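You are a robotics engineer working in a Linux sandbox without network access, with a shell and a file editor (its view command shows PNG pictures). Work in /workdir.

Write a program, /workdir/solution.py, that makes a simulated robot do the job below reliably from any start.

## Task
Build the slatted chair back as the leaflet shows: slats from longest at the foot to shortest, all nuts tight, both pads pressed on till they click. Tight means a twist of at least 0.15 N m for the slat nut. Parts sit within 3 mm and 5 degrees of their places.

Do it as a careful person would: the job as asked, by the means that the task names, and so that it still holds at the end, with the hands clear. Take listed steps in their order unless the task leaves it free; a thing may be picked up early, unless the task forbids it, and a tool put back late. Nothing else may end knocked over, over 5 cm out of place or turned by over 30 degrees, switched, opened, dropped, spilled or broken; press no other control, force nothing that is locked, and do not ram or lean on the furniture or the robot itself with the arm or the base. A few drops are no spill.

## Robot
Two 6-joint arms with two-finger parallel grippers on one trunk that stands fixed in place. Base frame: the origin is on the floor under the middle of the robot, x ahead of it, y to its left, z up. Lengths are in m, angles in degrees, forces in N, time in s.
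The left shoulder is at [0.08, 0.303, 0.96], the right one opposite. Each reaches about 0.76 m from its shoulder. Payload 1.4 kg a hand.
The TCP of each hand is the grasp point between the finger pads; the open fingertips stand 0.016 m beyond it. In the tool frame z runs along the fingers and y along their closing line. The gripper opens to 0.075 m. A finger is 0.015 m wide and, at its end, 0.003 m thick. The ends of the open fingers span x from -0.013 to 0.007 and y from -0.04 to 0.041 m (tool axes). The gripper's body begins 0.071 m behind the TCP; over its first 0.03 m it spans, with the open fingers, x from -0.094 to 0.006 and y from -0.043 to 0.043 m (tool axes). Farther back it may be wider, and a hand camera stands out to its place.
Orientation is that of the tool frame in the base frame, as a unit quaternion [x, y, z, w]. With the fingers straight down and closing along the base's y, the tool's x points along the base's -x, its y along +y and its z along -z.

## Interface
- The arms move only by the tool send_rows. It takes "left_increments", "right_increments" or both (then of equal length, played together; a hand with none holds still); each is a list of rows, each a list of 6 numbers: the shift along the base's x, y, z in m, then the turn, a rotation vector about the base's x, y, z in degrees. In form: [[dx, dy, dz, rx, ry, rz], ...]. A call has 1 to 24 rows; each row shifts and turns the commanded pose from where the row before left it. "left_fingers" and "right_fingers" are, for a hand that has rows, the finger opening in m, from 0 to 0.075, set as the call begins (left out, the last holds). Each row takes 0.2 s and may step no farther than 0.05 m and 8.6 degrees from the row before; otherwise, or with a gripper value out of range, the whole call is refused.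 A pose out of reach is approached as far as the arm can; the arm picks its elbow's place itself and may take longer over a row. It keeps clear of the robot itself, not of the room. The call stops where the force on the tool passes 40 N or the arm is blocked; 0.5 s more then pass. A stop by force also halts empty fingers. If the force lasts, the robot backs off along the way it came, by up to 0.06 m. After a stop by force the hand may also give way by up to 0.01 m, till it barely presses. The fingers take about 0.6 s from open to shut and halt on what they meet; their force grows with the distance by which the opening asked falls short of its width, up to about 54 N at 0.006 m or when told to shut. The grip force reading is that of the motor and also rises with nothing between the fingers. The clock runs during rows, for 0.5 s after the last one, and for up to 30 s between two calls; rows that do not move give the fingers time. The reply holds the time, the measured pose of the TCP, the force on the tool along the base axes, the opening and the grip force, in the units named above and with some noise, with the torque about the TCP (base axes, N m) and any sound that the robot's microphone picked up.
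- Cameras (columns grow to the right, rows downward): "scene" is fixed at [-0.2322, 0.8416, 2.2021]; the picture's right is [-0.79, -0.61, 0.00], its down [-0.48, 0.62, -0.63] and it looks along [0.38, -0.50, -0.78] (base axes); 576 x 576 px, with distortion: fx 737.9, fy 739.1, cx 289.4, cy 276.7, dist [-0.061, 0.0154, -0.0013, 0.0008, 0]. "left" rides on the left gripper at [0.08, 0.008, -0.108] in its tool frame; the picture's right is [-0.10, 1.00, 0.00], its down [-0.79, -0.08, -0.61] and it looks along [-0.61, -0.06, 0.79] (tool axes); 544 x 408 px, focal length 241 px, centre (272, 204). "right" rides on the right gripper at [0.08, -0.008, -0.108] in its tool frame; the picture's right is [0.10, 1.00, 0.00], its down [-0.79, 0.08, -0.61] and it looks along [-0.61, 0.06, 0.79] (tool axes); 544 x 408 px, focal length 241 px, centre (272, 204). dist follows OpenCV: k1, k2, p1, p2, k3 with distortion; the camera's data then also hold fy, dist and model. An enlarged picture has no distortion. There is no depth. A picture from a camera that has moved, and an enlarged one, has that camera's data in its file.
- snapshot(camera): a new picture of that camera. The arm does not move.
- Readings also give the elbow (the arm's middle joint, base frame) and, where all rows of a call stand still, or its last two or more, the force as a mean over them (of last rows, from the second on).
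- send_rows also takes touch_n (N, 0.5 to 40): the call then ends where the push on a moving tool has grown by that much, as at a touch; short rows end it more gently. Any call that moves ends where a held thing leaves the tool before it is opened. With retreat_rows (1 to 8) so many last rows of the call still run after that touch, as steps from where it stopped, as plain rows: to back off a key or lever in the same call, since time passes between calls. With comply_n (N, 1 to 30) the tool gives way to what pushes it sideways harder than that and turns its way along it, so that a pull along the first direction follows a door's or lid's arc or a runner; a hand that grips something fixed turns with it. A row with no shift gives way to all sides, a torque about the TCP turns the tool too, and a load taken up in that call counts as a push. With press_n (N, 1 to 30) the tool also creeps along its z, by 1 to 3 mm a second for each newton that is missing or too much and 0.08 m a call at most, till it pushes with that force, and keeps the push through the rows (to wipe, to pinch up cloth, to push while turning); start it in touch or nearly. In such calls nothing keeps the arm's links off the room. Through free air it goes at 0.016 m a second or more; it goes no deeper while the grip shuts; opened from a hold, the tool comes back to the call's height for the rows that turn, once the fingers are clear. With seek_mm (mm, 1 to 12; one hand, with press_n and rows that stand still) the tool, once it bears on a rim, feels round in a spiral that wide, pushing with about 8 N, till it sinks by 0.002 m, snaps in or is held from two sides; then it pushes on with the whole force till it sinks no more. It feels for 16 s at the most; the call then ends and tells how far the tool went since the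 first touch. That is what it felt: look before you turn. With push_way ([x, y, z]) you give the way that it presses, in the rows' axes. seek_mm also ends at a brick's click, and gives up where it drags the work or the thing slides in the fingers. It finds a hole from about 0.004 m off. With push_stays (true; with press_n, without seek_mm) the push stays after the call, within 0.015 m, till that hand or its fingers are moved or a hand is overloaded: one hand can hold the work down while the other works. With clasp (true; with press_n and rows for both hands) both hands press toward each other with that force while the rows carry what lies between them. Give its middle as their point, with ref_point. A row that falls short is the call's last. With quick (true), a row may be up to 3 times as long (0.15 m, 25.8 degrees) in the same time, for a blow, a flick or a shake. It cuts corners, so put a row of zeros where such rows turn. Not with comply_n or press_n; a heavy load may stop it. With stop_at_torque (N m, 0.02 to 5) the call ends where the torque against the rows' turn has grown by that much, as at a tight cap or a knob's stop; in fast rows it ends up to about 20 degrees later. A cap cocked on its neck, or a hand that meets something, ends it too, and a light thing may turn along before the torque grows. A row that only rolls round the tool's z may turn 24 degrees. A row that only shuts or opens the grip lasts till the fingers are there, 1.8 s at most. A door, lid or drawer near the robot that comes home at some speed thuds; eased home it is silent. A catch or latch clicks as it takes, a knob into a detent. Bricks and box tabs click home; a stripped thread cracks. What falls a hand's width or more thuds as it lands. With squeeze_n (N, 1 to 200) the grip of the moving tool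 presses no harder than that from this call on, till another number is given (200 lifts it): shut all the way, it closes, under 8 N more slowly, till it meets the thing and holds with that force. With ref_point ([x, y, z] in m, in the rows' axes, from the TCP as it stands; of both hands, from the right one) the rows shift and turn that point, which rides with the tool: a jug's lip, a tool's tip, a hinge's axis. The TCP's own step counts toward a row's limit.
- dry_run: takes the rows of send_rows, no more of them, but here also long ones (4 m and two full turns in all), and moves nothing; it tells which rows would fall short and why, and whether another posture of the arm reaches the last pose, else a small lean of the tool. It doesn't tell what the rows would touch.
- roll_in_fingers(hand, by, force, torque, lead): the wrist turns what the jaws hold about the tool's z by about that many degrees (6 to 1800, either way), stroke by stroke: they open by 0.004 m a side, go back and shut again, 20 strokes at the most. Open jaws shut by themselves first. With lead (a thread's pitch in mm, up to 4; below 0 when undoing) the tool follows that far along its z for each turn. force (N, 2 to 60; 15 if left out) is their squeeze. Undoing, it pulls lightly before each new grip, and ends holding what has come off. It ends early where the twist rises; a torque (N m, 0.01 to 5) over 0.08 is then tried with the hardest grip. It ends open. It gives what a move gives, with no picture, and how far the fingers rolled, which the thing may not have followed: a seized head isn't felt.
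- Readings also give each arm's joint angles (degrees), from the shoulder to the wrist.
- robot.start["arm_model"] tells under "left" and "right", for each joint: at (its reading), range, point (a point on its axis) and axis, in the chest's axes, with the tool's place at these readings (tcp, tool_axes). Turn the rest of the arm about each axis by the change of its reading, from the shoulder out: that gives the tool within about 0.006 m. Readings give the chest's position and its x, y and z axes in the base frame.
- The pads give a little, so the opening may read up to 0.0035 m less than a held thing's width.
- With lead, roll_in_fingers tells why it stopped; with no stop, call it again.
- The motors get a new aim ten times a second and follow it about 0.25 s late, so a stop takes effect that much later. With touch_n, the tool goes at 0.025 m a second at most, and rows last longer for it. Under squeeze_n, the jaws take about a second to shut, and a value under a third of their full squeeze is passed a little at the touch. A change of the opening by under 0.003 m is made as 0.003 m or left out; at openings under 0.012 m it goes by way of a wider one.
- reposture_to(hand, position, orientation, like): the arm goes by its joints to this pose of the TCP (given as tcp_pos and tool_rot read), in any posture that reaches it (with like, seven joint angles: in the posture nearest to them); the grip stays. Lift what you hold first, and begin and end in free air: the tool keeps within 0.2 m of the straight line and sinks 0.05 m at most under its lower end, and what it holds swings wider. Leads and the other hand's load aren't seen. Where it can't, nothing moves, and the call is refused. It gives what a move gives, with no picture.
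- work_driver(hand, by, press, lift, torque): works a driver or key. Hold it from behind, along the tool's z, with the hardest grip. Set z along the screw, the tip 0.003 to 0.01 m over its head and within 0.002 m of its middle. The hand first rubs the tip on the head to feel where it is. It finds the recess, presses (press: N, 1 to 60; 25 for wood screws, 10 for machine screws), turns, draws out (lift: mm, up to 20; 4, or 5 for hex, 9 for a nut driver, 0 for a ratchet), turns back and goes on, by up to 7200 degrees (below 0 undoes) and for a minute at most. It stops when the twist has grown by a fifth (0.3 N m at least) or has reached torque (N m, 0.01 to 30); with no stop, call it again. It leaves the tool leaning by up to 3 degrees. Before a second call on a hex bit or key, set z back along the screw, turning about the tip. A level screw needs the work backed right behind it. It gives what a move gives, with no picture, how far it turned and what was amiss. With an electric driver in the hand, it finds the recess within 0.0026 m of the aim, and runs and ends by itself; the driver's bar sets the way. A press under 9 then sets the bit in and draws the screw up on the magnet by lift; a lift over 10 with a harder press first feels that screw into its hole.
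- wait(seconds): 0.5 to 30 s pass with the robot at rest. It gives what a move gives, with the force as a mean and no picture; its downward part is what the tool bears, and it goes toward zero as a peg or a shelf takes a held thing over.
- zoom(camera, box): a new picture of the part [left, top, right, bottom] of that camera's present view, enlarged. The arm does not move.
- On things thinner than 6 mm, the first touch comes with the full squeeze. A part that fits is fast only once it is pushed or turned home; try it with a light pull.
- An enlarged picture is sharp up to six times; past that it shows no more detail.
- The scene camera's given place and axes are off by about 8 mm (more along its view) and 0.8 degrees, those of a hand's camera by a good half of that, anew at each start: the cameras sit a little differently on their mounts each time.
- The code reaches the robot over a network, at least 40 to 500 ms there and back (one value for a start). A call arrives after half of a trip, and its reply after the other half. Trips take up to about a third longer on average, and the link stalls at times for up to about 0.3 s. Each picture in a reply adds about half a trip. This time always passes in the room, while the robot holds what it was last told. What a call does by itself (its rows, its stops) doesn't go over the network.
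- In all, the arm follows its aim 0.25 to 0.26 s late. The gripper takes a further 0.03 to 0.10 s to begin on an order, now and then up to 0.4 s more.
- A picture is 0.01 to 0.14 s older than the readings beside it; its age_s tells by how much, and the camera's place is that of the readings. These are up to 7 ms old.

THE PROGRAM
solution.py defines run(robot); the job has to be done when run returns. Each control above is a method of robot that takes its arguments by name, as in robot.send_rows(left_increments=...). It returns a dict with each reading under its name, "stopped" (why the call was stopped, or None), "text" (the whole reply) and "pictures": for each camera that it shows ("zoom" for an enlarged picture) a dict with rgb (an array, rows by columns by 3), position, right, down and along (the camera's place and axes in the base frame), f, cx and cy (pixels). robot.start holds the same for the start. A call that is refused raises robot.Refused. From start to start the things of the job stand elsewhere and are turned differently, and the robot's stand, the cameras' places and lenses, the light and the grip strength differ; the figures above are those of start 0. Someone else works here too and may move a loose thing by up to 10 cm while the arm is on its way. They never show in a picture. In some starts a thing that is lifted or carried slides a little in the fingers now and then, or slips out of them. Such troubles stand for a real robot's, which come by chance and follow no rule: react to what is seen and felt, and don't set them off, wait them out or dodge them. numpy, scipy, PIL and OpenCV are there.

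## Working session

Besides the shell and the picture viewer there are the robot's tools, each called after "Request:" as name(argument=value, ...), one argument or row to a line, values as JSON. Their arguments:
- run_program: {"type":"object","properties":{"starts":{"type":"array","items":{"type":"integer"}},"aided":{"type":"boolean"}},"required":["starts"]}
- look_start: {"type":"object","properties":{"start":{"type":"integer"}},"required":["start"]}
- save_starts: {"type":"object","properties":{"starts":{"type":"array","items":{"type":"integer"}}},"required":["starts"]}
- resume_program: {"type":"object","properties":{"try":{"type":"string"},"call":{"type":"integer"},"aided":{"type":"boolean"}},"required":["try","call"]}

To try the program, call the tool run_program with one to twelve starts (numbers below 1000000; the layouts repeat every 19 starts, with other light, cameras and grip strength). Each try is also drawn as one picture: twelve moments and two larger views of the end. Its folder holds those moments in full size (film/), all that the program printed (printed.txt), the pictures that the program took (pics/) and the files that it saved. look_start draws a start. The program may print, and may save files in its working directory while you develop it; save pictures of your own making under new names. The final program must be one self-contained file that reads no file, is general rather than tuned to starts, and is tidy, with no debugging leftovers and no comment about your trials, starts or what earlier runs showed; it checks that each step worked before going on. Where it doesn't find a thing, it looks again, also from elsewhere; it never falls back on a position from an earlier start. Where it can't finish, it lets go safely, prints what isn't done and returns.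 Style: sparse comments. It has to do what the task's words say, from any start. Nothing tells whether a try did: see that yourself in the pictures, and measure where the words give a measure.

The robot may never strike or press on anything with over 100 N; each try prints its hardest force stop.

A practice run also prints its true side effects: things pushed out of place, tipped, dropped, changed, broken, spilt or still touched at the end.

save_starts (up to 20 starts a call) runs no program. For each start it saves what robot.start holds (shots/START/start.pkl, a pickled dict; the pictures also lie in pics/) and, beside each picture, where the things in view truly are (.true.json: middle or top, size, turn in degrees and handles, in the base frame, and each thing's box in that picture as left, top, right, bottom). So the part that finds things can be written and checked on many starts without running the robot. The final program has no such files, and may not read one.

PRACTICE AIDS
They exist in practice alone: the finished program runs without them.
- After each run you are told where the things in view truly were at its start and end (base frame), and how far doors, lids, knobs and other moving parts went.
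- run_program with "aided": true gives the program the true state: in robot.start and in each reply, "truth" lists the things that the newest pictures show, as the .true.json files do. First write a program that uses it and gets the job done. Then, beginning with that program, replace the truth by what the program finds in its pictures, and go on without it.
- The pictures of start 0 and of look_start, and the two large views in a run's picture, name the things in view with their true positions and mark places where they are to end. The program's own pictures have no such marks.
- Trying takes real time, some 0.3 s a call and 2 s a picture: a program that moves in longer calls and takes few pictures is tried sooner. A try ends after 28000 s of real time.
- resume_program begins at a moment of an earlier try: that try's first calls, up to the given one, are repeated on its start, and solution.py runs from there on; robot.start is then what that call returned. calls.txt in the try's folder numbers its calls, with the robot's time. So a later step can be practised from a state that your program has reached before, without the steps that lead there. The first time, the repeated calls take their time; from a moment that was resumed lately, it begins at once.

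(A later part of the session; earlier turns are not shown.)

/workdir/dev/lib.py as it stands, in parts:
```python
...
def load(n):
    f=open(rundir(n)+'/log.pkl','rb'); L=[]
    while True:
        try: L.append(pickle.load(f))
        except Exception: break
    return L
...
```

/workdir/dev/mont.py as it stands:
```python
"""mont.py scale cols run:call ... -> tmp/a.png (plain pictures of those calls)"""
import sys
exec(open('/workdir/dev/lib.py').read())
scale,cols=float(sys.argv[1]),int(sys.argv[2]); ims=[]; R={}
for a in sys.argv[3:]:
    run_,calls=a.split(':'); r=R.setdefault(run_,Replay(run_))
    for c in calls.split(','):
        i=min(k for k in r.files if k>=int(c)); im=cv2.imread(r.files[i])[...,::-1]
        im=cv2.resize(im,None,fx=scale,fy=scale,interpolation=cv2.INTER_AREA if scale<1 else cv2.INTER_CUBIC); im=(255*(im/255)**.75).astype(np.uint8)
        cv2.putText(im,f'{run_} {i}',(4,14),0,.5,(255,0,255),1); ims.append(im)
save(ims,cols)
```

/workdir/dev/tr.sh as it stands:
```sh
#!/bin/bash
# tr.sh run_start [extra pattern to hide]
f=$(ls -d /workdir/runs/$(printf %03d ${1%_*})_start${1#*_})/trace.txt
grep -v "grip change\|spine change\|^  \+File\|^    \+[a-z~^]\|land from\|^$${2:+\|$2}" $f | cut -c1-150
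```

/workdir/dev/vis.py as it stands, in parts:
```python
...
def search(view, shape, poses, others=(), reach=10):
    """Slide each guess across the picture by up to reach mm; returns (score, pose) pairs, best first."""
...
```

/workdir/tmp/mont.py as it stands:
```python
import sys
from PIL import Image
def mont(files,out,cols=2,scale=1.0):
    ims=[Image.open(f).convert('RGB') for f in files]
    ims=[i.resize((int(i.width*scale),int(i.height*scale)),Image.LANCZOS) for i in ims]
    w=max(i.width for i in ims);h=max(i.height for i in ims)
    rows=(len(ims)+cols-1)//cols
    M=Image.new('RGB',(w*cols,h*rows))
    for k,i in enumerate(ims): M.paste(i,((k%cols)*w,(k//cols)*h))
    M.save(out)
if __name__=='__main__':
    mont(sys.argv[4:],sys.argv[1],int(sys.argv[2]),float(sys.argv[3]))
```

```bash
cd /workdir; python3 dev/mont.py 0.9 3 33_2:1441,1442,1455 33_16:1293,1314,1315,1319,1320,1334 2>&1 | tail -3; cat src/c_vision.py | sed -n 1,230p
```

```text
def ramp(x, a, b):
    return np.clip((x - a) / (b - a), 0, 1)


class View:
    """One picture, with the camera's true pose as far as it is known."""

    def __init__(self, picture, arm):
        self.rgb = np.asarray(picture['rgb']).astype(np.float32)
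        self.f, self.centre = picture['f'], np.array([picture['cx'], picture['cy']]) - .5
        self.size = np.array(self.rgb.shape[1::-1])
        self.smooth = cv2.GaussianBlur(np.sqrt(self.rgb + 4), (0, 0), .8)
        self.T, self.q, self.play = arm.camera(), arm.q, arm.play
        self.cover(arm.eye, arm.width, arm.eye_doubt)
        self.sort_colours(arm.wood)

    def cover(self, eye, width, margin):
        """Mask the gripper's body and, unless margin is None, its fingers."""
        self.mask = np.zeros(self.rgb.shape[:2], np.uint8)
        for rings in finger_pieces(width) if margin is not None else []:
            outline = cv2.convexHull(self.project(move(inv(eye), np.vstack(rings) * MM)).round().astype(np.int32))
            cv2.fillConvexPoly(self.mask, outline, 1)
            cv2.polylines(self.mask, [outline], True, 1, int(2 * margin * self.f / 130 + 3))
        self.mask[max(0, int(self.centre[1] + .33 * self.f)):] = 1

    def sort_colours(self, wood):
        """Rate each pixel against the table's colour, which is about wood."""
        logs = np.log(cv2.GaussianBlur(self.rgb, (0, 0), .7) + 4)
        tint = np.dstack([logs[..., 2] - logs[..., 0], logs[..., 1] - logs[..., 0], logs[..., 1]])
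        bright = tint[(self.mask == 0) & (tint[..., 2] > np.percentile(tint[..., 2], 50))]
        for width in (.2, .1):
            like = bright[(np.abs(bright[:, :2] - wood[:2]) < width).all(1)]
            if len(like) > 3000:
                wood = np.median(like, 0)
        self.wood = wood
        cool, green, light = np.moveaxis(tint - wood, 2, 0)
        teal = ramp(green, .14, .22) * ramp(green - cool / 3, .05, .11) * ramp(cool - green, .45, .3) * ramp(cool - green, -.15, -.03)
        self.colour = {
            'teal': teal,
            'grey': ramp(cool, .1, .22) * ramp(green - .5 * cool, .2, .1) * ramp(cool, .75, .6) * ramp(light, -1, -.7) * (1 - teal),
            'black': ramp(light, -.6, -1.1) * ramp(cool, -.3, -.1) * ramp(green, .5, .35),
            'board': ramp(cool, -.18, -.3),
            'brass': ramp(cool, -.55, -.8),
            'table': ramp(np.abs(cool), .25, .15) * ramp(green, .2, .1) * ramp(light, -1.8, -1.4)}

    def project(self, P):
        return self.f * P[..., :2] / np.maximum(P[..., 2:], 1e-3) + self.centre

    def free(self, uv, margin=3):
        inside = ((uv >= margin) & (uv < self.size - 1 - margin)).all(-1)
        ij = np.clip(uv, 0, self.size - 1).round().astype(int)
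        return inside & (self.mask[ij[..., 1], ij[..., 0]] == 0)

    def shows(self, P):
        """Whether the world points P are all in sight, and from well above."""
        return self.free(self.project(move(inv(self.T), P))).all() and unit(self.T[:3, 3] - P.mean(0))[2] > .65

    def sample(self, uv, image=None):
        uv = uv.astype(np.float32)
        return cv2.remap(self.smooth if image is None else image, uv[..., 0], uv[..., 1], cv2.INTER_LINEAR,
                         borderMode=cv2.BORDER_REPLICATE)

    def probe(self, colour, P, known=()):
        """How much the world points P have this colour, known things aside, and which of them are in sight."""
        uv, image = self.project(move(inv(self.T), P)), self.colour[colour].copy()
        for shape, T in known:
            for corners in shape.corners:
                ahead = move(inv(self.T) @ T, corners)
                ahead[:, 2] = np.maximum(ahead[:, 2], .01)
                cv2.fillConvexPoly(image, cv2.convexHull(self.project(ahead).round().astype(np.int32)), 0)
        return self.sample(uv.reshape(-1, uv.shape[-2], 2), image).reshape(uv.shape[:-1]), self.free(uv, 1)

    @staticmethod
    def strength(step):
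        grey = step.mean(-1)
        return np.sqrt(grey ** 2 + 3 * ((step - grey[..., None]) ** 2).sum(-1))

    def steps_across(self, uv, normal, reach, keep=4):
        """The strongest steps in colour along each normal: their offsets in pixels and their strengths."""
        line = uv[:, None] + np.arange(-reach - 1, reach + 2)[:, None] * normal[:, None]
        along = normal[:, None, ::-1] * [1, -1]
        colours = sum(self.sample(line + t * along) for t in (-1.5, 0, 1.5)) / 3
        g = self.strength(colours[:, 2:] - colours[:, :-2]) * self.free(line[:, 1:-1], 1)
        before, here, after = g[:, :-2], g[:, 1:-1], g[:, 2:]
        peak = np.where((here >= before) & (here > after) & (before > 0) & (after > 0), here, 0)
        fine = np.clip(.5 * (before - after) / np.minimum(before - 2 * here + after, -1e-6), -.5, .5)
        k = np.argsort(-peak, 1)[:, :keep]
        return k + 1 - reach + np.take_along_axis(fine, k, 1), np.take_along_axis(peak, k, 1)

    def hidden(self, P, others, grow=1):
        hidden = np.zeros(len(P), bool)
        for shape, T in others:
            hidden[~hidden] = shape.hides(move(inv(T), self.T[:3, 3]), move(inv(T), P[~hidden]), grow)
        return hidden

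    def edges(self, shape, T, others=()):
        """The edge points in sight of a shape at T: their indices, pixels, normals and pixels per mm."""
        C = inv(self.T) @ T
        i = np.where(shape.visible(inv(C)[:3, 3]))[0]
        P = move(C, shape.P[i])
        uv, scale = self.project(P), self.f * MM / np.maximum(P[:, 2], .02)
        along = self.project(P + shape.D[i] @ C[:3, :3].T * MM) - uv
        ok = self.free(uv) & (P[:, 2] > .02) & (np.linalg.norm(along, axis=1) > .2 * scale)
        ok[ok] = ~self.hidden(move(T, shape.P[i[ok]]), others)
        return i[ok], uv[ok], unit(along[ok])[:, ::-1] * [1, -1], scale[ok]


@dataclass
class Fit:
    T: np.ndarray
    information: np.ndarray
    score: float
    count: int


def fit(views, shape, T, prior, others=(), reaches=(3, 2, 1)):
    """Lay a shape's edges onto the pictures, starting from the pose T, whose covariance is prior."""
    guess, weight = T, np.linalg.inv(prior)
    for reach in reaches:
        found = []
        for view in views:
            i, uv, normal, scale = view.edges(shape, T, others)
            if len(i) > 2:
                offset, g = view.steps_across(uv, normal, int(min(60, 3 + 1.3 * reach * scale.max())))
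                g = g ** 2 / (g ** 2 + .25 ** 2) * np.sqrt(g / (g.max(1, keepdims=True) + 1e-6))
                found.append((view, i, normal, (uv * normal).sum(1)[:, None] + offset, g, scale))
        if not found:
            return Fit(guess, np.zeros((6, 6)), 0, 0)
        for width in reach * np.array([.6, .5, .4, .35, .3, .25]):
            H, b, hits = np.zeros((6, 6)), np.zeros(6), []
            for view, i, normal, target, g, scale in found:
                world = move(T, shape.P[i])
                P = move(inv(view.T), world)
                miss = target - (view.project(P) * normal).sum(1)[:, None]
                w = g * np.exp(-.5 * (miss / np.hypot(width * scale, .6)[:, None]) ** 2)
                w /= w.sum(1, keepdims=True) + .15
                G = np.c_[normal, -(normal * P[:, :2]).sum(1) / P[:, 2]] * (view.f / P[:, 2:]) @ view.T[:3, :3].T
                J = np.c_[G, np.cross(world - T[:3, 3], G)]
                trust = .25 / (np.hypot(.15 * scale, .4) ** 2 + (.3 * width * scale) ** 2)
                H += (J.T * (trust * w.sum(1))) @ J
                b += J.T @ (trust * (w * miss).sum(1))
                hits.append(w.sum(1))
            T = nudge(T, np.linalg.solve(H + weight, b - weight @ gap(T, guess)))
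    hits = np.concatenate(hits)
    return Fit(T, H, float(hits.mean()), len(hits))


def slide(view, shape, poses, reach, others=()):
    """Slide each pose across the picture by up to reach mm onto the edges there; best first."""
    found = []
    for T in poses:
        i, uv, normal, scale = view.edges(shape, T, others)
        if len(i) < 12:
            continue
        some = np.linspace(0, len(i) - 1, min(len(i), 160)).astype(int)
        scale = np.median(scale)
        pitch = max(1., .6 * scale, reach * scale / 16)
        span = int(reach * scale / pitch) + 1
        shifts = np.mgrid[-span:span + 1, -span:span + 1].reshape(2, -1).T * pitch
        uv, step = uv[some] + shifts[:, None], max(1.2, .8 * pitch) * normal[some]
        g = view.strength(view.sample(uv + step) - view.sample(uv - step)) ** 2
        score = np.where(view.free(uv, 1), g / (g + .8 ** 2), .2).mean(1)
        found.append((score.max(), pose(p=view.T[:3, :2] @ shifts[np.argmax(score)] * MM / scale) @ T))
    return [T for _, T in sorted(found, key=lambda entry: -entry[0])]


def colour_shares(view, kind, poses, others=()):
    """For each pose and each group of probes, how well the colours agree; nan where the group is out of sight."""
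    poses, shares = np.array(poses), []
    for points, wanted in kind.shape.probes:
        P = points @ poses[:, :3, :3].transpose(0, 2, 1) + poses[:, None, :3, 3]
        value, seen = view.probe(kind.colour, P)
        seen &= ~view.hidden(P.reshape(-1, 3), others).reshape(seen.shape)
        share = ((1 - np.abs(value - wanted)) * seen).sum(1) / np.maximum(seen.sum(1), 1)
        shares.append(np.where(seen.sum(1) > 1, share + .15 * (1 - wanted), np.nan))
    return np.array(shares).T


def colour_match(view, kind, T, others=(), unseen=.7):
    return np.nan_to_num(colour_shares(view, kind, [T], others), nan=unseen).min()


def colours_agree(views, kind, T, others, unseen):
    """Whether a part at T has its colours; one that is not flat also has to show its brass where it should."""
    if slope(T) < 15:
        return colour_match(views[0], kind, T, others, unseen) > .6
    brass = move(T, kind.shape.brass)
    brass = brass[~views[-1].hidden(brass, [(kind.shape, T), *others], -.3)]
    return (colour_shares(views[0], kind, [T], others)[0, 0] > .5
            and (len(brass) < 8 or views[-1].probe('brass', brass)[0].sum() > 1))


def centred(view, kind, T):
    """Slide a slat over its patch of colour until its hole and its ends agree."""
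    ray = (T - view.T)[:3, 3]
    poses = [pose(p=ray / ray[2] * rise * MM) @ T @ turn(z=yaw) for rise in (0, 6, -6, -13, -20) for yaw in (0, -3, 3)]
    shifts = [shift(along, across) for along in range(-60, 61, 3) for across in (-8, -4, 0, 4, 8)]
    poses = np.array([U @ S for U in poses for S in shifts])
    scores = np.nan_to_num(colour_shares(view, kind, poses)).sum(1)
    best = poses[scores > scores.max() - .05]
    return best[np.argmin(np.linalg.norm(best[:, :3, 3] - np.median(best[:, :3, 3], 0), axis=1))]


def patches(view, kind, table, most, known=()):
    """Poses on the table at which a patch of the right colour and outline lies."""
    cell = 2 if kind.size[0] < 100 else 3
    grid = np.mgrid[160:760:cell, -800:800:cell] * MM
    value, seen = view.probe(kind.colour, np.dstack([*grid, np.full(grid[0].shape, table + kind.middle * MM)]), known)
    value, seen = value * seen, seen.astype(np.float32)
    half = int(norm(kind.size) / 2 + 14) // cell
    x, y = np.mgrid[-half:half + 1, -half:half + 1] * cell
    scores, yaws = [], np.arange(0, min(kind.period, 180), 45 if kind.size[0] < 40 else 15 if kind.size[0] < 100 else 4)
    for yaw in yaws * DEG:
        beyond = np.maximum(np.abs(x * np.cos(yaw) + y * np.sin(yaw)) - kind.size[0] / 2,
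                            np.abs(y * np.cos(yaw) - x * np.sin(yaw)) - kind.size[1] / 2)
        means = []
        for zone in (beyond < -2, (beyond > 5) & (beyond < 13)):
            kernel = zone.astype(np.float32) / zone.sum()
            means.append(cv2.filter2D(value, -1, kernel) / np.maximum(cv2.filter2D(seen, -1, kernel), .7))
        scores.append(means[0] - means[1])
    reached = (np.hypot(grid[0] - .06, np.abs(grid[1]) - .3) < .64) & (grid[0] > .2)
    best, which, poses = np.max(scores, 0) * reached, np.argmax(scores, 0), []
    while len(poses) < most and best.max() > .25:
        i, j = np.unravel_index(np.argmax(best), best.shape)
        poses.append(pose(p=[*grid[:, i, j], table + kind.rest * MM]) @ turn(z=yaws[which[i, j]]))
        apart = move(inv(poses[-1]), np.dstack([*grid, grid[0]]))[..., :2] / MM
        best[(np.abs(apart) < .75 * np.array(kind.size)).all(2)] = 0
    return poses
```

View /workdir/tmp/a.png

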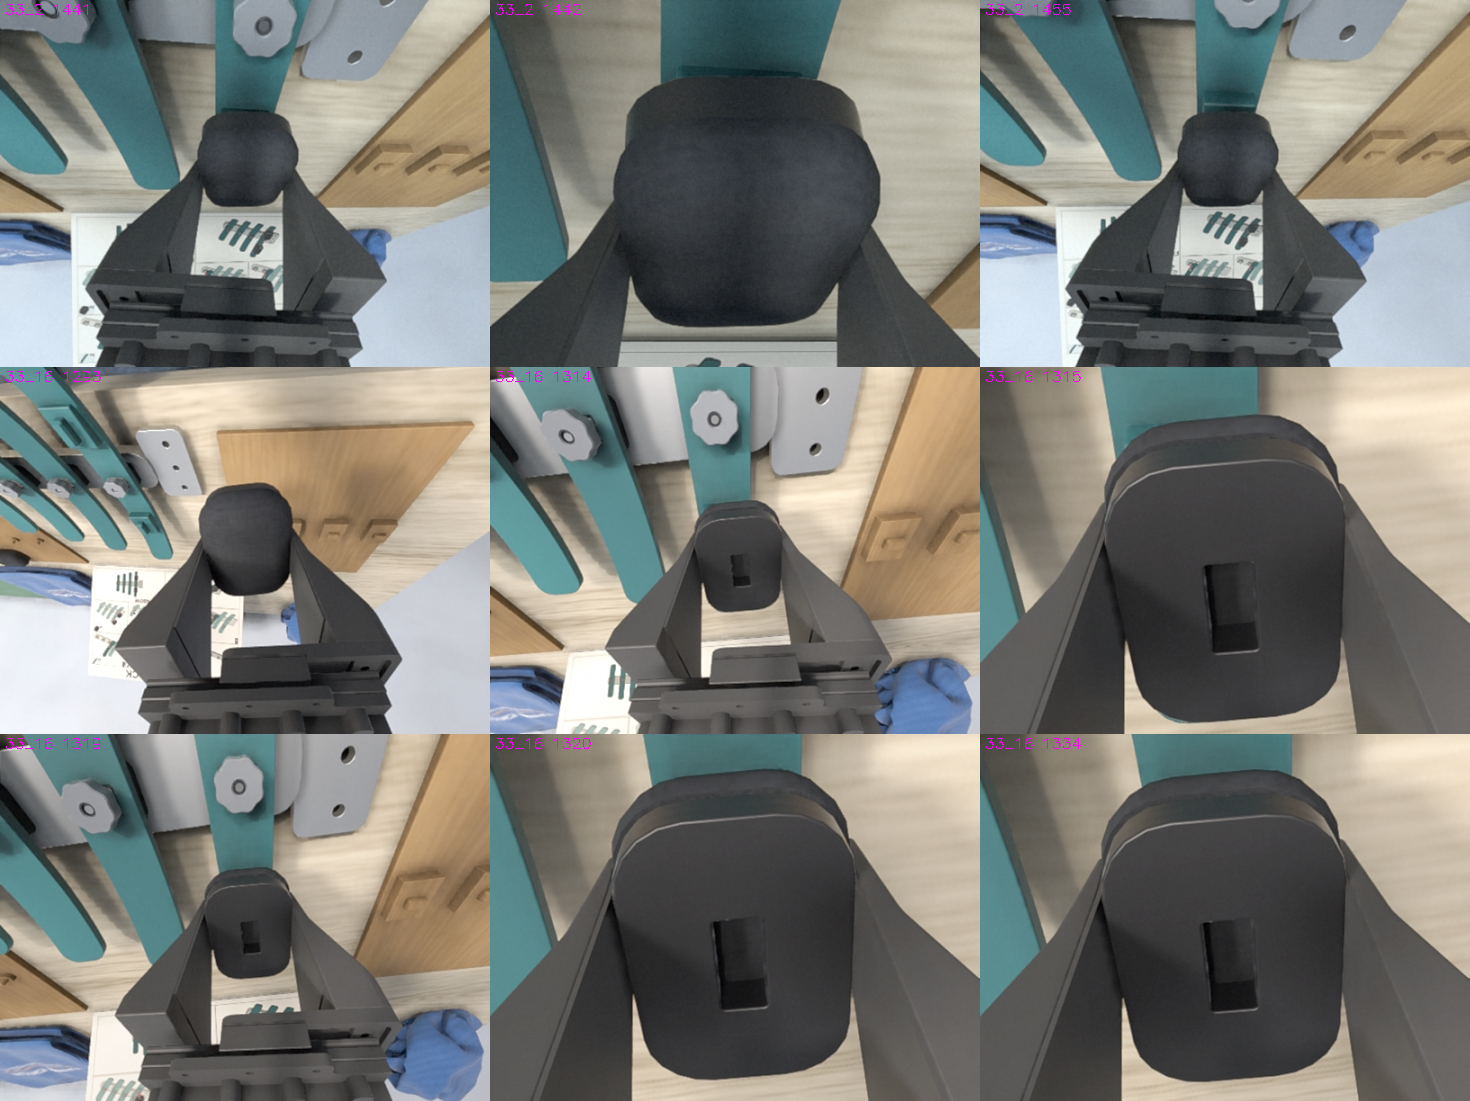

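```bash
cd /workdir; for f in runs/033_*/trace.txt; do grep -B3 "TROUBLE" $f | grep -v "grip change\|spine change\|^--" | awk -v s=${f#runs/033_start} '{a[NR]=$0} /TROUBLE/ && !/in pick|see_spine/ {print substr(s,1,2) ":" substr(a[NR-1],1,100) " >>" substr($0,24,60)}' ; done | grep -v "pad does not go" | head -60
```

```text
11: 718 1249.2 landed    [-10.     5.77   1.22   3.05   8.56  -1.24] pulses 10 [-1.89 -1.55  0.4 ] >>tighten : the fingers did not close on the nut
11:1267 2385.1 landed    [ 1.3   1.02  4.31  0.09 -0.33  0.14] pulses 0 [-1.63 -0.4   0.45] >>grasp : the fingers do not get down beside the pad
13: 596 1027.4 landed    [ 2.05  0.04  3.57 -0.05 -0.3  -0.19] pulses 0 [-0.85  0.08  0.52] >>grasp : the fingers do not get down beside the nut
13:1127 2166.0 landed    [ 2.54  0.02  4.36 -0.11 -0.83  0.08] pulses 0 [-0.36 -0.43  0.78] >>grasp : the fingers do not get down beside the pad
13:1153 2231.7 landed    [ 3.03  0.96  3.67  0.1  -0.68 -0.06] pulses 0 [0.46 0.16 0.7 ] >>grasp : the fingers do not get down beside the pad
15: 176  363.4 landed    [ 4.2   0.12 11.94 -0.25 -0.73  0.44] pulses 2 [-0.33  0.18  3.6 ] >>grasp : the fingers do not get down beside the buffer
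15: 459  805.4 sight: part at [-1.44 -3.45  0.8  -0.89 -0.07] >>insert : the short slat does not go on
15: 567  947.4 sight: part at [-1.86 -0.28  0.13  0.42  0.48] >>insert : the short slat does not go on
15: 686 1104.0 sight: part at [-0.34 -3.96  0.74 -0.63 -0.34] >>insert : the short slat does not go on
15:1345 2557.3 landed    [ 1.79 -0.61  3.62 -0.22 -0.34 -0.05] pulses 0 [-0.51  0.13  1.32] >>grasp : the fingers do not get down beside the pad
16: 831 1508.1    ! ['stopped in row 1 (right hand): the held thing left the tool; the commanded pose i >>tighten : the fingers did not close on the nut
17: 902 1851.4 landed    [ 2.07  0.7   3.55  0.68 -0.4  -0.04] pulses 1 [-1.84  0.06 -0.02] >>grasp : the fingers do not get down beside the pad
17:1001 2035.3 landed    [ 2.39 -1.04  4.78 -0.13 -0.19  0.02] pulses 0 [-0.49 -0.1   0.99] >>grasp : the fingers do not get down beside the pad
18:1297 2243.1    ! ['stopped in row 5 (right hand): the force on the tool passed its limit at 40 N (th >>go : the right arm was stopped on its way
18:1309 2269.7    ! ['stopped in row 5 (right hand): the force on the tool passed its limit at 40 N (th >>go : the right arm was stopped on its way
2/: 146  298.0 landed    [ 1.61  0.71  3.56 -0.02 -0.46  0.1 ] pulses 0 [-1.07 -0.02  0.7 ] >>grasp : the fingers do not get down beside the buffer
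2/: 442  708.8 sight: part at [  5.25 -10.32  18.35  -2.87  -1.01] >>insert : the short slat does not go on
2/: 497  783.1 landed    [ 1.47  0.81  3.52  0.02 -0.45 -0.05] pulses 0 [-0.72  0.05  1.05] >>grasp : the fingers do not get down beside the nut
2/:1446 2554.0    ! ["left hand out of reach, approached as far as the arm can: row 9 (row 9: the arm w >>go : the left arm was stopped on its way
4/: 885 1645.0 landed    [ 2.11  1.44  3.66 -1.59  0.37  0.49] pulses 1 [-0.98  1.14  0.81] >>grasp : the fingers do not get down beside the pad
5/: 123  277.8 landed    [ 3.8  -0.23  6.6   0.05 -0.34 -0.19] pulses 1 [-1.59 -0.62  3.44] >>grasp : the fingers do not get down beside the buffer
5/: 180  367.9 landed    [-1.13 -0.17  6.96  0.22  0.14 -0.08] pulses 10 [-1.47 -0.2   3.61] >>grasp : the fingers do not get down beside the buffer
9/: 675 1312.9 landed    [ 2.39  0.67  3.57  0.91 -1.03 -0.22] pulses 3 [-0.01  0.04  0.92] >>grasp : the fingers do not get down beside the nut
9/: 891 1774.9    ! ['right hand out of reach, approached as far as the arm can: row 9 (row 9: joint 4  >>go : the right arm was stopped on its way
9/:1377 2795.2 landed    [ 3.04  4.78  1.67 -1.41  1.45 -0.34] pulses 10 [-0.51 -1.16  2.13] >>go : the right hand does not reach
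```

```bash
cd /workdir; python3 - <<'E'
import glob,re,numpy as np,collections
D=collections.defaultdict(list)
for f in glob.glob('runs/033_*/trace.txt'):
    kind='spine'
    for l in open(f):
        if '=====' in l: kind=re.sub(r' \d','',l.split('===== ')[1].strip()).split()[-1]
        m=re.search(r'grasp (\w+) miss \[(.*?)\]',l)
        if m: D[kind].append([float(x) for x in m[2].split()])
for k,v in D.items():
    v=np.array(v); print(k,len(v),'z',np.percentile(v[:,2],[5,25,50,75,95]).round(1),'xy',np.percentile(np.hypot(v[:,0],v[:,1]),[50,90,100]).round(1))
E
```

```text
spine 12 z [-1.5 -0.4  0.5  1.6  2.4] xy [0.7 1.3 1.5]
buffer 49 z [-1.4 -0.7  0.   0.7  1.9] xy [1.  1.9 2.8]
slat 48 z [-0.8  0.3  0.8  1.4  2.3] xy [1.1 1.8 2.1]
nut 46 z [-2.8 -0.1  0.5  1.2  2.7] xy [1.  1.8 3. ]
pad 27 z [-1.7 -0.2  1.1  2.4  3.2] xy [1.4 2.4 3.5]
```

```bash
cd /workdir; dev/tr.sh 33_15 | awk '/===== short slat/{f=1} /===== nut/{f=0} f' | grep -v "recognise\|look " | cut -c1-120 | head -64
```

```text
 327  622.2 ===== short slat
 330  628.3 plan [382.88 312.96 764.5 ] yaw 0.7 slope 4.8 cost 3.3 ('left', 'tool yaw -0 tilt 21 lean 5')
 333  635.8 plan [384.42 312.32 765.45] yaw 1.0 slope 0.4 cost 2.8 ('left', 'tool yaw 1 tilt 21 lean 0')
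 336  642.8 grasp left miss [-1.34  0.26 -0.18  0.26  0.22 -0.26] width 39.199999999999996
 339  645.0 insert left
 342  651.1 sight: part at [-0.41  0.61 37.64 -0.37  0.6 ]
 345  657.8 pushed: miss [ 0.32 -0.42  2.29 -0.42  0.28  0.02] force [0.04 0.08 0.19]
 347  657.8 sight: part at [2.51 0.05 4.81 0.24 0.08]
 355  669.6 landed    [ 0.46 -0.16  0.38  0.22  0.84  0.64] pulses 7 [-0.66  0.95  2.18]
 356  672.3 pushed: miss [ 1.09 -0.27  9.31 -0.39  0.3   0.22] force [ 0.87 -3.27  4.61]
 358  672.3 sight: part at [-0.68 -0.61  0.41 -0.4   0.41]
 360  677.3 pushed: miss [ 0.1  -0.05  0.6   0.07  0.22 -0.33] force [ 0.05 -0.02 -0.1 ]
 362  677.3 sight: part at [ 1.11 -0.09  4.51  0.12  0.16]
 368  686.9 landed    [ 0.07  0.03 -0.99  0.39  0.91  0.19] pulses 5 [-0.85  1.34  2.01]
 369  689.3 pushed: miss [-0.39  0.16  9.31 -0.02  0.55  0.24] force [ 0.5  -2.98  4.68]
 371  689.3 sight: part at [-1.18  0.22  0.18  0.43  0.6 ]
 373  694.4 pushed: miss [-1.16 -0.07 -2.96  0.29  0.45 -0.03] force [ 1.58 -2.66 -0.99]
 375  694.4 sight: part at [-1.51  0.27  0.52 -0.05  0.27]
 377  699.3 pushed: miss [-1.3  -0.1   1.85  0.1   0.31 -0.03] force [-0.22 -0.5  -0.62]
 379  699.3 sight: part at [-0.74 -0.15  8.74 -0.09  0.43]
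 382  705.4 landed    [ 0.25  0.41 -0.57  0.35  0.82  0.38] pulses 2 [-0.59  0.87  1.71]
 383  707.8 pushed: miss [ 0.22 -0.2   9.26 -0.07  0.38 -0.19] force [ 0.73 -3.39  3.67]
 385  707.8 sight: part at [-0.55 -0.53 -0.03 -0.06  0.36]
 387  712.9 pushed: miss [-1.16  0.24 -1.04  0.25  0.49 -0.17] force [ 1.03 -1.97 -0.82]
 389  712.9 sight: part at [-1.07  0.43  4.93  0.17  0.55]
 398  725.9 landed    [ 0.21  0.32 -0.84  0.46  0.52 -0.18] pulses 8 [-1.39  2.48 -0.51]
 399  728.3 pushed: miss [-0.06 -0.2   8.48 -0.01  0.18 -0.15] force [ 1.19 -3.28  2.95]
 401  728.3 sight: part at [-0.91 -0.22  0.54  0.33 -0.01]
 403  733.4 pushed: miss [ 0.1  -1.83  1.89  0.05 -0.14 -0.11] force [ 1.44 -2.93 -0.94]
 405  733.4 sight: part at [ 1.51 -1.28  7.55  0.02 -0.14]
 410  741.7 landed    [ 0.58 -0.77  2.4   0.16  0.89  0.15] pulses 4 [-0.48  0.64  0.24]
 411  744.3 pushed: miss [ 0.49 -2.07  8.91 -0.52  0.28  0.15] force [ 1.22 -3.51  2.85]
 413  744.3 sight: part at [-0.41 -2.6   0.33 -0.2   0.46]
 415  749.2 pushed: miss [-0.74 -0.99 -0.62 -0.07  0.3  -0.14] force [ 1.45 -3.45 -0.94]
 417  749.2 sight: part at [-0.67 -0.92  5.33 -0.65  0.32]
 428  766.3 landed    [ 1.14 -1.23 -0.66  0.3   1.12 -0.2 ] pulses 10 [-1.22  2.01 -0.32]
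 429  768.9 pushed: miss [ 0.81 -2.74  8.94 -0.42 -0.07 -0.13] force [ 1.34 -3.43  2.37]
 431  768.9 sight: part at [ 1.07 -3.16  0.28 -0.29  0.02]
 433  773.9 pushed: miss [-0.59 -0.4   0.76  0.21  0.16  0.08] force [ 1.22 -2.61 -0.67]
 435  773.9 sight: part at [-0.28  0.06  6.66  0.3  -0.04]
 443  785.9 landed    [-0.1   0.47 -1.33  0.8   0.85  0.27] pulses 7 [-2.29  4.3  -0.57]
 444  788.5 pushed: miss [ 0.67 -1.86  8.78 -0.22  0.03  0.11] force [ 1.27 -3.75  2.37]
 446  788.5 sight: part at [-0.12 -2.27 -0.02 -0.05  0.22]
 448  793.7 pushed: miss [-1.34 -0.51 -0.04  0.09  0.28 -0.23] force [ 1.54 -3.32 -0.97]
 450  793.7 sight: part at [-0.84 -0.01  6.14  0.11  0.13]
 456  802.9 landed    [ 0.14 -1.14  2.8  -0.21  0.32  0.17] pulses 5 [-0.66  1.4  -0.23]
 457  805.4 pushed: miss [-0.15 -2.39  7.69 -0.64  0.03  0.11] force [-0.47  0.49  2.65]
 459  805.4 sight: part at [-1.44 -3.45  0.8  -0.89 -0.07]
 459  805.4 TROUBLE in insert : the short slat does not go on
 459  805.4 recover
 461  809.2 ===== short slat
 463  809.2 insert left
 466  812.5 sight: part at [-4.66 -2.55 42.72 -1.33 -0.06]
 469  819.1 pushed: miss [-0.48 -2.13  3.57 -0.44 -0.26 -0.12] force [ 0.   -0.32  0.13]
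 471  819.1 sight: part at [ 3.56 -0.89  3.92  0.92 -0.09]
 482  835.1 landed    [ 0.13 -0.37  2.44  1.13  1.27  0.28] pulses 10 [-0.84  1.62 -0.49]
 483  838.6 pushed: miss [ 0.7  -1.7   9.89 -0.11  0.01  0.17] force [ 1.3  -3.71  2.31]
 485  838.6 sight: part at [-0.58 -1.6   0.46 -0.39  0.25]
 487  843.7 pushed: miss [-1.41  0.25  1.82  0.14  0.45 -0.22] force [ 1.14 -1.58 -0.9 ]
 489  843.7 sight: part at [-0.52  0.22  4.98  0.36  0.53]
 494  851.7 landed    [ 0.91 -0.84  2.69  0.27  0.74  0.63] pulses 4 [-0.63  1.06  0.04]
 495  854.4 pushed: miss [ 0.67 -1.75  8.77 -0.52 -0.15 -0.05] force [ 1.35 -3.71  1.73]
 497  854.4 sight: part at [-0.05 -1.89  0.19 -0.18 -0.12]
 499  859.5 pushed: miss [ 0.16 -2.43  5.18 -0.15 -0.07 -0.13] force [ 1.81 -3.54 -0.93]
```

```bash
cd /workdir; dev/tr.sh 33_2 | awk '$1>=420 && $1<=470' | cut -c1-120 | head -24; echo; dev/tr.sh 33_11 | awk '$1>=690 && $1<=725' | cut -c1-120 | head; echo; dev/tr.sh 33_9 | awk '($1>=880 && $1<=895) || ($1>=1350 && $1<=1380)' | cut -c1-170 | head -24
```

```text
 421  678.1 sight: part at [-2.02 -0.43 40.28 -0.71  0.44]
 424  684.1 pushed: miss [ 2.81 -3.31  2.85 -0.54 -0.61 -0.05] force [ 1.47 -1.84 -0.39]
 426  684.1 sight: part at [ 4.28 -2.74  5.68 -0.02 -0.77]
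 438  701.4 landed    [ 7.19 -8.58 14.18  1.33  0.97  0.16] pulses 11 [ 0.77 -0.59  5.96]
 440  708.8 pushed: miss [ 5.89 -8.8  23.32 -2.51 -1.15 -0.06] force [ 2.89 -2.54  7.56]
 442  708.8 sight: part at [  5.25 -10.32  18.35  -2.87  -1.01]
 442  708.8 TROUBLE in insert : the short slat does not go on
 442  708.8 recover
 444  711.8 ===== short slat
 446  711.8 insert left
 449  714.4 sight: part at [ 1.82  4.02 31.41  0.44  0.34]
 452  720.4 pushed: miss [ 2.4  -1.99  1.97 -0.54 -0.5   0.1 ] force [-0.14  0.32 -0.07]
 454  720.4 sight: part at [ 2.84 -2.46  6.86  0.04 -0.52]
 460  728.9 landed    [ 1.85 -1.79  2.02  0.67  0.35  0.59] pulses 5 [ 0.29 -0.11  0.73]
 461  731.5 pushed: miss [ 1.79 -1.86 10.39 -0.31 -0.26 -0.02] force [ 2.5  -3.06  3.9 ]
 463  731.5 sight: part at [ 0.97 -1.87  0.92 -0.65 -0.14]
 465  735.6 pushed: miss [ 1.34  0.51 -1.07  0.13 -0.31  0.04] force [ 1.36 -1.64 -0.73]
 467  735.6 sight: part at [ 1.5   0.18  2.33  0.4  -0.47]
 469  739.8 pushed: miss [ 0.88  0.61 -1.61  0.41 -0.05  0.03] force [ 1.61 -2.56 -0.57]

 695 1218.6 landed    [ 0.74 -0.21 -4.58  1.26 -0.71 -0.64] pulses 10 [ 1.03  1.75 -1.35]
 696 1220.8 pushed: miss [-0.26 -1.2   2.24  0.33 -0.02 -0.4 ] force [-2.73 -2.7   0.76]
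 698 1220.8 sight: part at [-0.53 -0.34 -6.07 -1.54 -0.56]
 702 1225.0 recognise nut 0.76 n 304 [329.56  70.98 793.32] yaw -89.6 slope 0.2 moved [-0.57 -0.14  1.63 -0.53 -0.17  0.
 702 1225.0 sits True [ 0.14  0.54  6.4  -0.53 -0.17  0.5 ]
 718 1249.2 landed    [-10.     5.77   1.22   3.05   8.56  -1.24] pulses 10 [-1.89 -1.55  0.4 ]
 719 1250.8 TROUBLE in tighten : the fingers did not close on the nut
 719 1250.8 recover
 722 1255.4 ===== nut 2
 724 1255.4 recognise nut 0.75 n 318 [327.64  69.41 792.05] yaw -58.8 slope 0.5 moved [-0.29  0.77  0.19 -0.28 -0.32 31.

 886 1759.1    ! ['right hand out of reach, approached as far as the arm can: row 1 (row 1: joint 6 at its end (1 is at the shoul']
 887 1763.1 landed    [-3.23 -3.84 -2.43  5.76 16.49 -3.09] pulses 10 [-1.63 -1.07  1.3 ]
 890 1774.9 twist right True by 222 w 23.7 from [-1.   -0.86 -2.07] T 0.11 [-4.4 -4.4  2.7] [(0.764, -88.0), (0.789, 95.0)]
 891 1774.9    ! ['right hand out of reach, approached as far as the arm can: row 9 (row 9: joint 4 at its end (1 is at the shoul']
 891 1777.8 TROUBLE in go : the right arm was stopped on its way
 891 1777.8 recover
 895 1783.9 ===== nut 3
1351 2743.5 recognise pad 0.83 n 234 [ 494.01 -285.78  763.02] yaw 93.5 slope 0.1 moved [5.9  1.77 0.05 0.32 1.34 0.14]
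1351 2743.5 plan [ 494.01 -285.78  763.02] yaw 93.5 slope 0.1 cost 6.4 ('right', 'tool yaw -86 tilt -8 lean 0')
1354 2755.2 grasp right miss [ 0.24 -0.61  0.86 -0.17 -0.2   0.  ] width 50.9
1357 2757.6 insert right
1361 2769.7 sight: part at [ 1.67 -3.33 38.46 -0.21  0.92]
1364 2777.0 pushed: miss [ 2.7   5.17  9.09  1.12 -0.1  -0.24] force [0.86 1.65 0.07]
1366 2777.0 sight: part at [ 3.95  6.44 13.12  0.91  0.51]
1377 2795.2 landed    [ 3.04  4.78  1.67 -1.41  1.45 -0.34] pulses 10 [-0.51 -1.16  2.13]
1377 2795.2 TROUBLE in go : the right hand does not reach
1377 2795.2 recover
1379 2797.8 ===== pad 2
```

```bash
cd /workdir/dev; cat > jl.py <<'E'
"""jl.py run a b hand: joint readings per call"""
from lib import *
L=load(sys.argv[1]); h=sys.argv[4]
for i in range(int(sys.argv[2]),int(sys.argv[3])+1):
    name,k,r=L[i]
    if h+'_joint angles' in r:
        rows=np.array(k.get(h+'_increments',[[0]*6]))
        print(i,name[:5],len(rows),np.delete(r[h+'_joint angles'],2),np.array(r[h+'_tcp_pos'])*1000,np.array(r[h+'_ft_force']),'w',r[h+'_gripper_width'],'first',(rows[0]*[1e3,1e3,1e3,1,1,1]).round(1),(r['stopped'] or '')[:20])
E
python3 jl.py 33_11 703 719 right | cut -c1-200; python3 jl.py 33_9 872 887 right | cut -c1-200
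```

```text
703 send_ 1 [51.7 49.7 68.2 47.6 89.2  7.6] [353.4  84.7 825.9] [ 1.1  1.7 -0.5] w 0.035 first [-0.2 -3.1  0.1 -0.7  0.4 -0.2] 
704 send_ 13 [ 56.2  50.9  67.4  54.1  87.2 -60.5] [352.1  81.3 820.1] [ 2.   1.9 -0.7] w 0.038 first [ -7.6  -2.5 -23.8  -1.6   2.1   0.7] 
705 send_ 12 [  56.4   47.4   72.8   56.6   85.9 -109.2] [352.5  86.7 825.4] [2.3 3.2 0.7] w 0.038 first [-0.3  0.9  0.4 -0.6 -0.5  6.7] 
707 send_ 9 [  56.8   47.9   77.2   51.    85.8 -109. ] [348.4  87.  804. ] [-0.2  0.4  0.3] w 0.038 first [ -2.   -5.5 -24.   -2.3   2.1  -0.9] 
708 send_ 2 [  56.5   47.8   77.2   50.7   84.6 -109.1] [348.1  88.6 804.4] [-0.6  1.  -0.5] w 0.038 first [ 4.4 17.5 13.5  5.1  1.2  0.4] 
709 send_ 2 [  56.4   47.7   76.8   51.    84.1 -109.1] [348.3  90.  806.3] [-1.  -0.3 -0.2] w 0.038 first [13.1  6.2  3.6  1.6 -3.1 -0.3] 
710 send_ 2 [  56.3   47.7   76.6   51.5   83.4 -109.1] [346.5  90.  806.8] [-2.3 -1.8  0.6] w 0.038 first [13.6  5.   5.1  0.8 -3.7 -0.3] 
711 send_ 2 [  56.2   47.7   76.5   51.8   82.6 -109.2] [345.1  90.5 806.9] [-1.9 -2.2 -0.7] w 0.038 first [14.4  6.5  4.3  1.2 -3.9 -0.4] 
712 send_ 2 [  56.2   47.7   75.8   52.4   82.  -109.2] [344.9  92.4 809.9] [-2.1 -2.4  0.3] w 0.038 first [16.   7.8  4.1  1.5 -4.3 -0.3] 
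713 send_ 2 [  56.1   47.7   75.5   52.8   81.5 -109.2] [343.7  93.  810.8] [-1.4 -1.8 -0.6] w 0.038 first [17.3  9.3  6.9  1.6 -4.6 -0.3] 
714 send_ 2 [  56.    47.7   75.2   53.2   81.1 -109.2] [344.1  93.4 811.9] [-1.7 -1.1 -0.6] w 0.038 first [16.6  8.2  4.7  1.5 -4.6 -0.4] 
715 send_ 2 [  55.9   47.7   74.5   53.4   80.6 -109.2] [345.3  96.5 815.2] [-0.2 -0.9  0.2] w 0.038 first [18.2  8.   4.9  1.4 -4.8 -0.4] 
716 send_ 2 [  55.8   47.6   74.3   53.7   80.1 -109.3] [344.6  96.2 816. ] [-1.7 -1.3 -0.3] w 0.038 first [16.1  6.3  6.1  1.  -4.3 -0.3] 
717 send_ 2 [  55.5   47.6   73.7   53.9   79.6 -109.4] [346.3  97.8 818.7] [-0.7 -0.6  0.4] w 0.038 first [15.5  4.8  3.9  0.8 -4.2 -0.4] 
718 send_ 8 [  55.4   49.2   73.5   54.5   78.7 -109.4] [341.9  95.2 806.6] [-2.  -1.5  1.1] w 0.038 first [ 0.  -0.8 -6.8 -0.3  0.9 -0.1] 
719 send_ 1 [  55.4   49.3   73.3   55.4   77.8 -109.5] [338.5  93.6 806. ] [-3.1 -2.7  1.1] w 0.0184 first [0. 0. 0. 0. 0. 0.] 
873 send_ 13 [ 51.9  49.5  70.3  62.9  86.9 -67.3] [352.5  22.8 820.5] [ 2.1  2.8 -1.3] w 0.0378 first [ -9.3  -5.8 -21.8  -2.    2.4   0.3] 
874 send_ 12 [  51.8   44.2   79.2   61.    85.8 -114.3] [354.7  28.7 820.8] [ 2.1  1.8 -0.3] w 0.0378 first [-0.   1.2 -0.1  0.4  0.2  6.5] 
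876 send_ 9 [  52.    45.7   83.1   56.    85.9 -114. ] [350.3  25.5 794.4] [1.2 0.  3. ] w 0.0378 first [ -5.8 -10.2 -23.9  -3.1   3.9  -1.1] 
877 send_ 2 [  51.2   45.8   82.6   56.8   84.2 -114.2] [349.6  24.1 794.6] [-0.6 -0.3 -0.1] w 0.0381 first [-0.2 16.3  9.6  5.3  3.3 -0.1] 
878 send_ 2 [  50.7   45.9   81.9   57.9   82.2 -114.4] [348.1  24.8 796.2] [-0.4 -0.3  0.1] w 0.0381 first [ 1.2 10.6 -0.6  3.9  1.7 -0.9] 
879 send_ 2 [  50.2   46.    81.3   58.8   80.9 -114.6] [347.4  24.5 797.7] [-2.3 -1.4 -0.4] w 0.0381 first [ 5.7  9.7  1.3  3.1  0.2 -0.5] 
880 send_ 2 [  49.6   46.    80.7   59.6   79.7 -114.9] [348.1  24.2 799.7] [-1.5 -0.4 -0.2] w 0.0381 first [10.1  7.1  1.5  2.  -1.6 -0.3] 
881 send_ 2 [  49.2   46.1   79.9   60.9   77.9 -115. ] [346.4  25.  802.4] [-2.3 -1.9 -0.9] w 0.0381 first [ 5.9 12.6  1.4  3.9  0.2 -0.6] 
882 send_ 2 [  48.6   46.2   79.    62.    76.7 -115.1] [346.8  24.5 805.3] [-1.3 -1.7  0. ] w 0.0381 first [11.9  7.8  2.4  2.1 -1.9 -0.4] 
883 send_ 2 [  48.1   46.2   78.3   63.    75.3 -115.3] [346.8  24.7 807.8] [-1.7 -0.9  0.4] w 0.0381 first [10.3 10.9  2.3  3.2 -1.2 -0.6] 
884 send_ 2 [  47.5   46.3   77.3   64.5   73.7 -115.5] [346.2  24.6 811.6] [-2.9 -2.2  0. ] w 0.0381 first [ 8.8 13.5  1.9  4.  -0.6 -0.6] 
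885 send_ 2 [  47.    46.4   76.3   65.8   72.4 -115.6] [345.8  24.5 815.5] [-2.6 -2.   0.2] w 0.0381 first [10.6 12.3  2.9  3.6 -1.1 -0.5] 
886 send_ 2 [  46.9   46.6   75.3   65.5   72.2 -117. ] [350.8  30.4 818.2] [-2.6 -2.   0.4] w 0.0378 first [17.4  9.7  2.5  2.7 -3.5  2.4] 
887 send_ 11 [  46.8   49.6   75.3   64.6   72.3 -117.2] [348.1  26.8 795.6] [-1.7 -0.7  1. ] w 0.0378 first [-2.4 -2.6 -9.4 -1.   0.9 -0. ] 
```

```bash
cd /workdir; python3 dev/mont.py 0.9 3 33_15:346,347,358,371,385,401 33_2:425,426,442 2>&1 | tail -3
```

```text
(no output)
```

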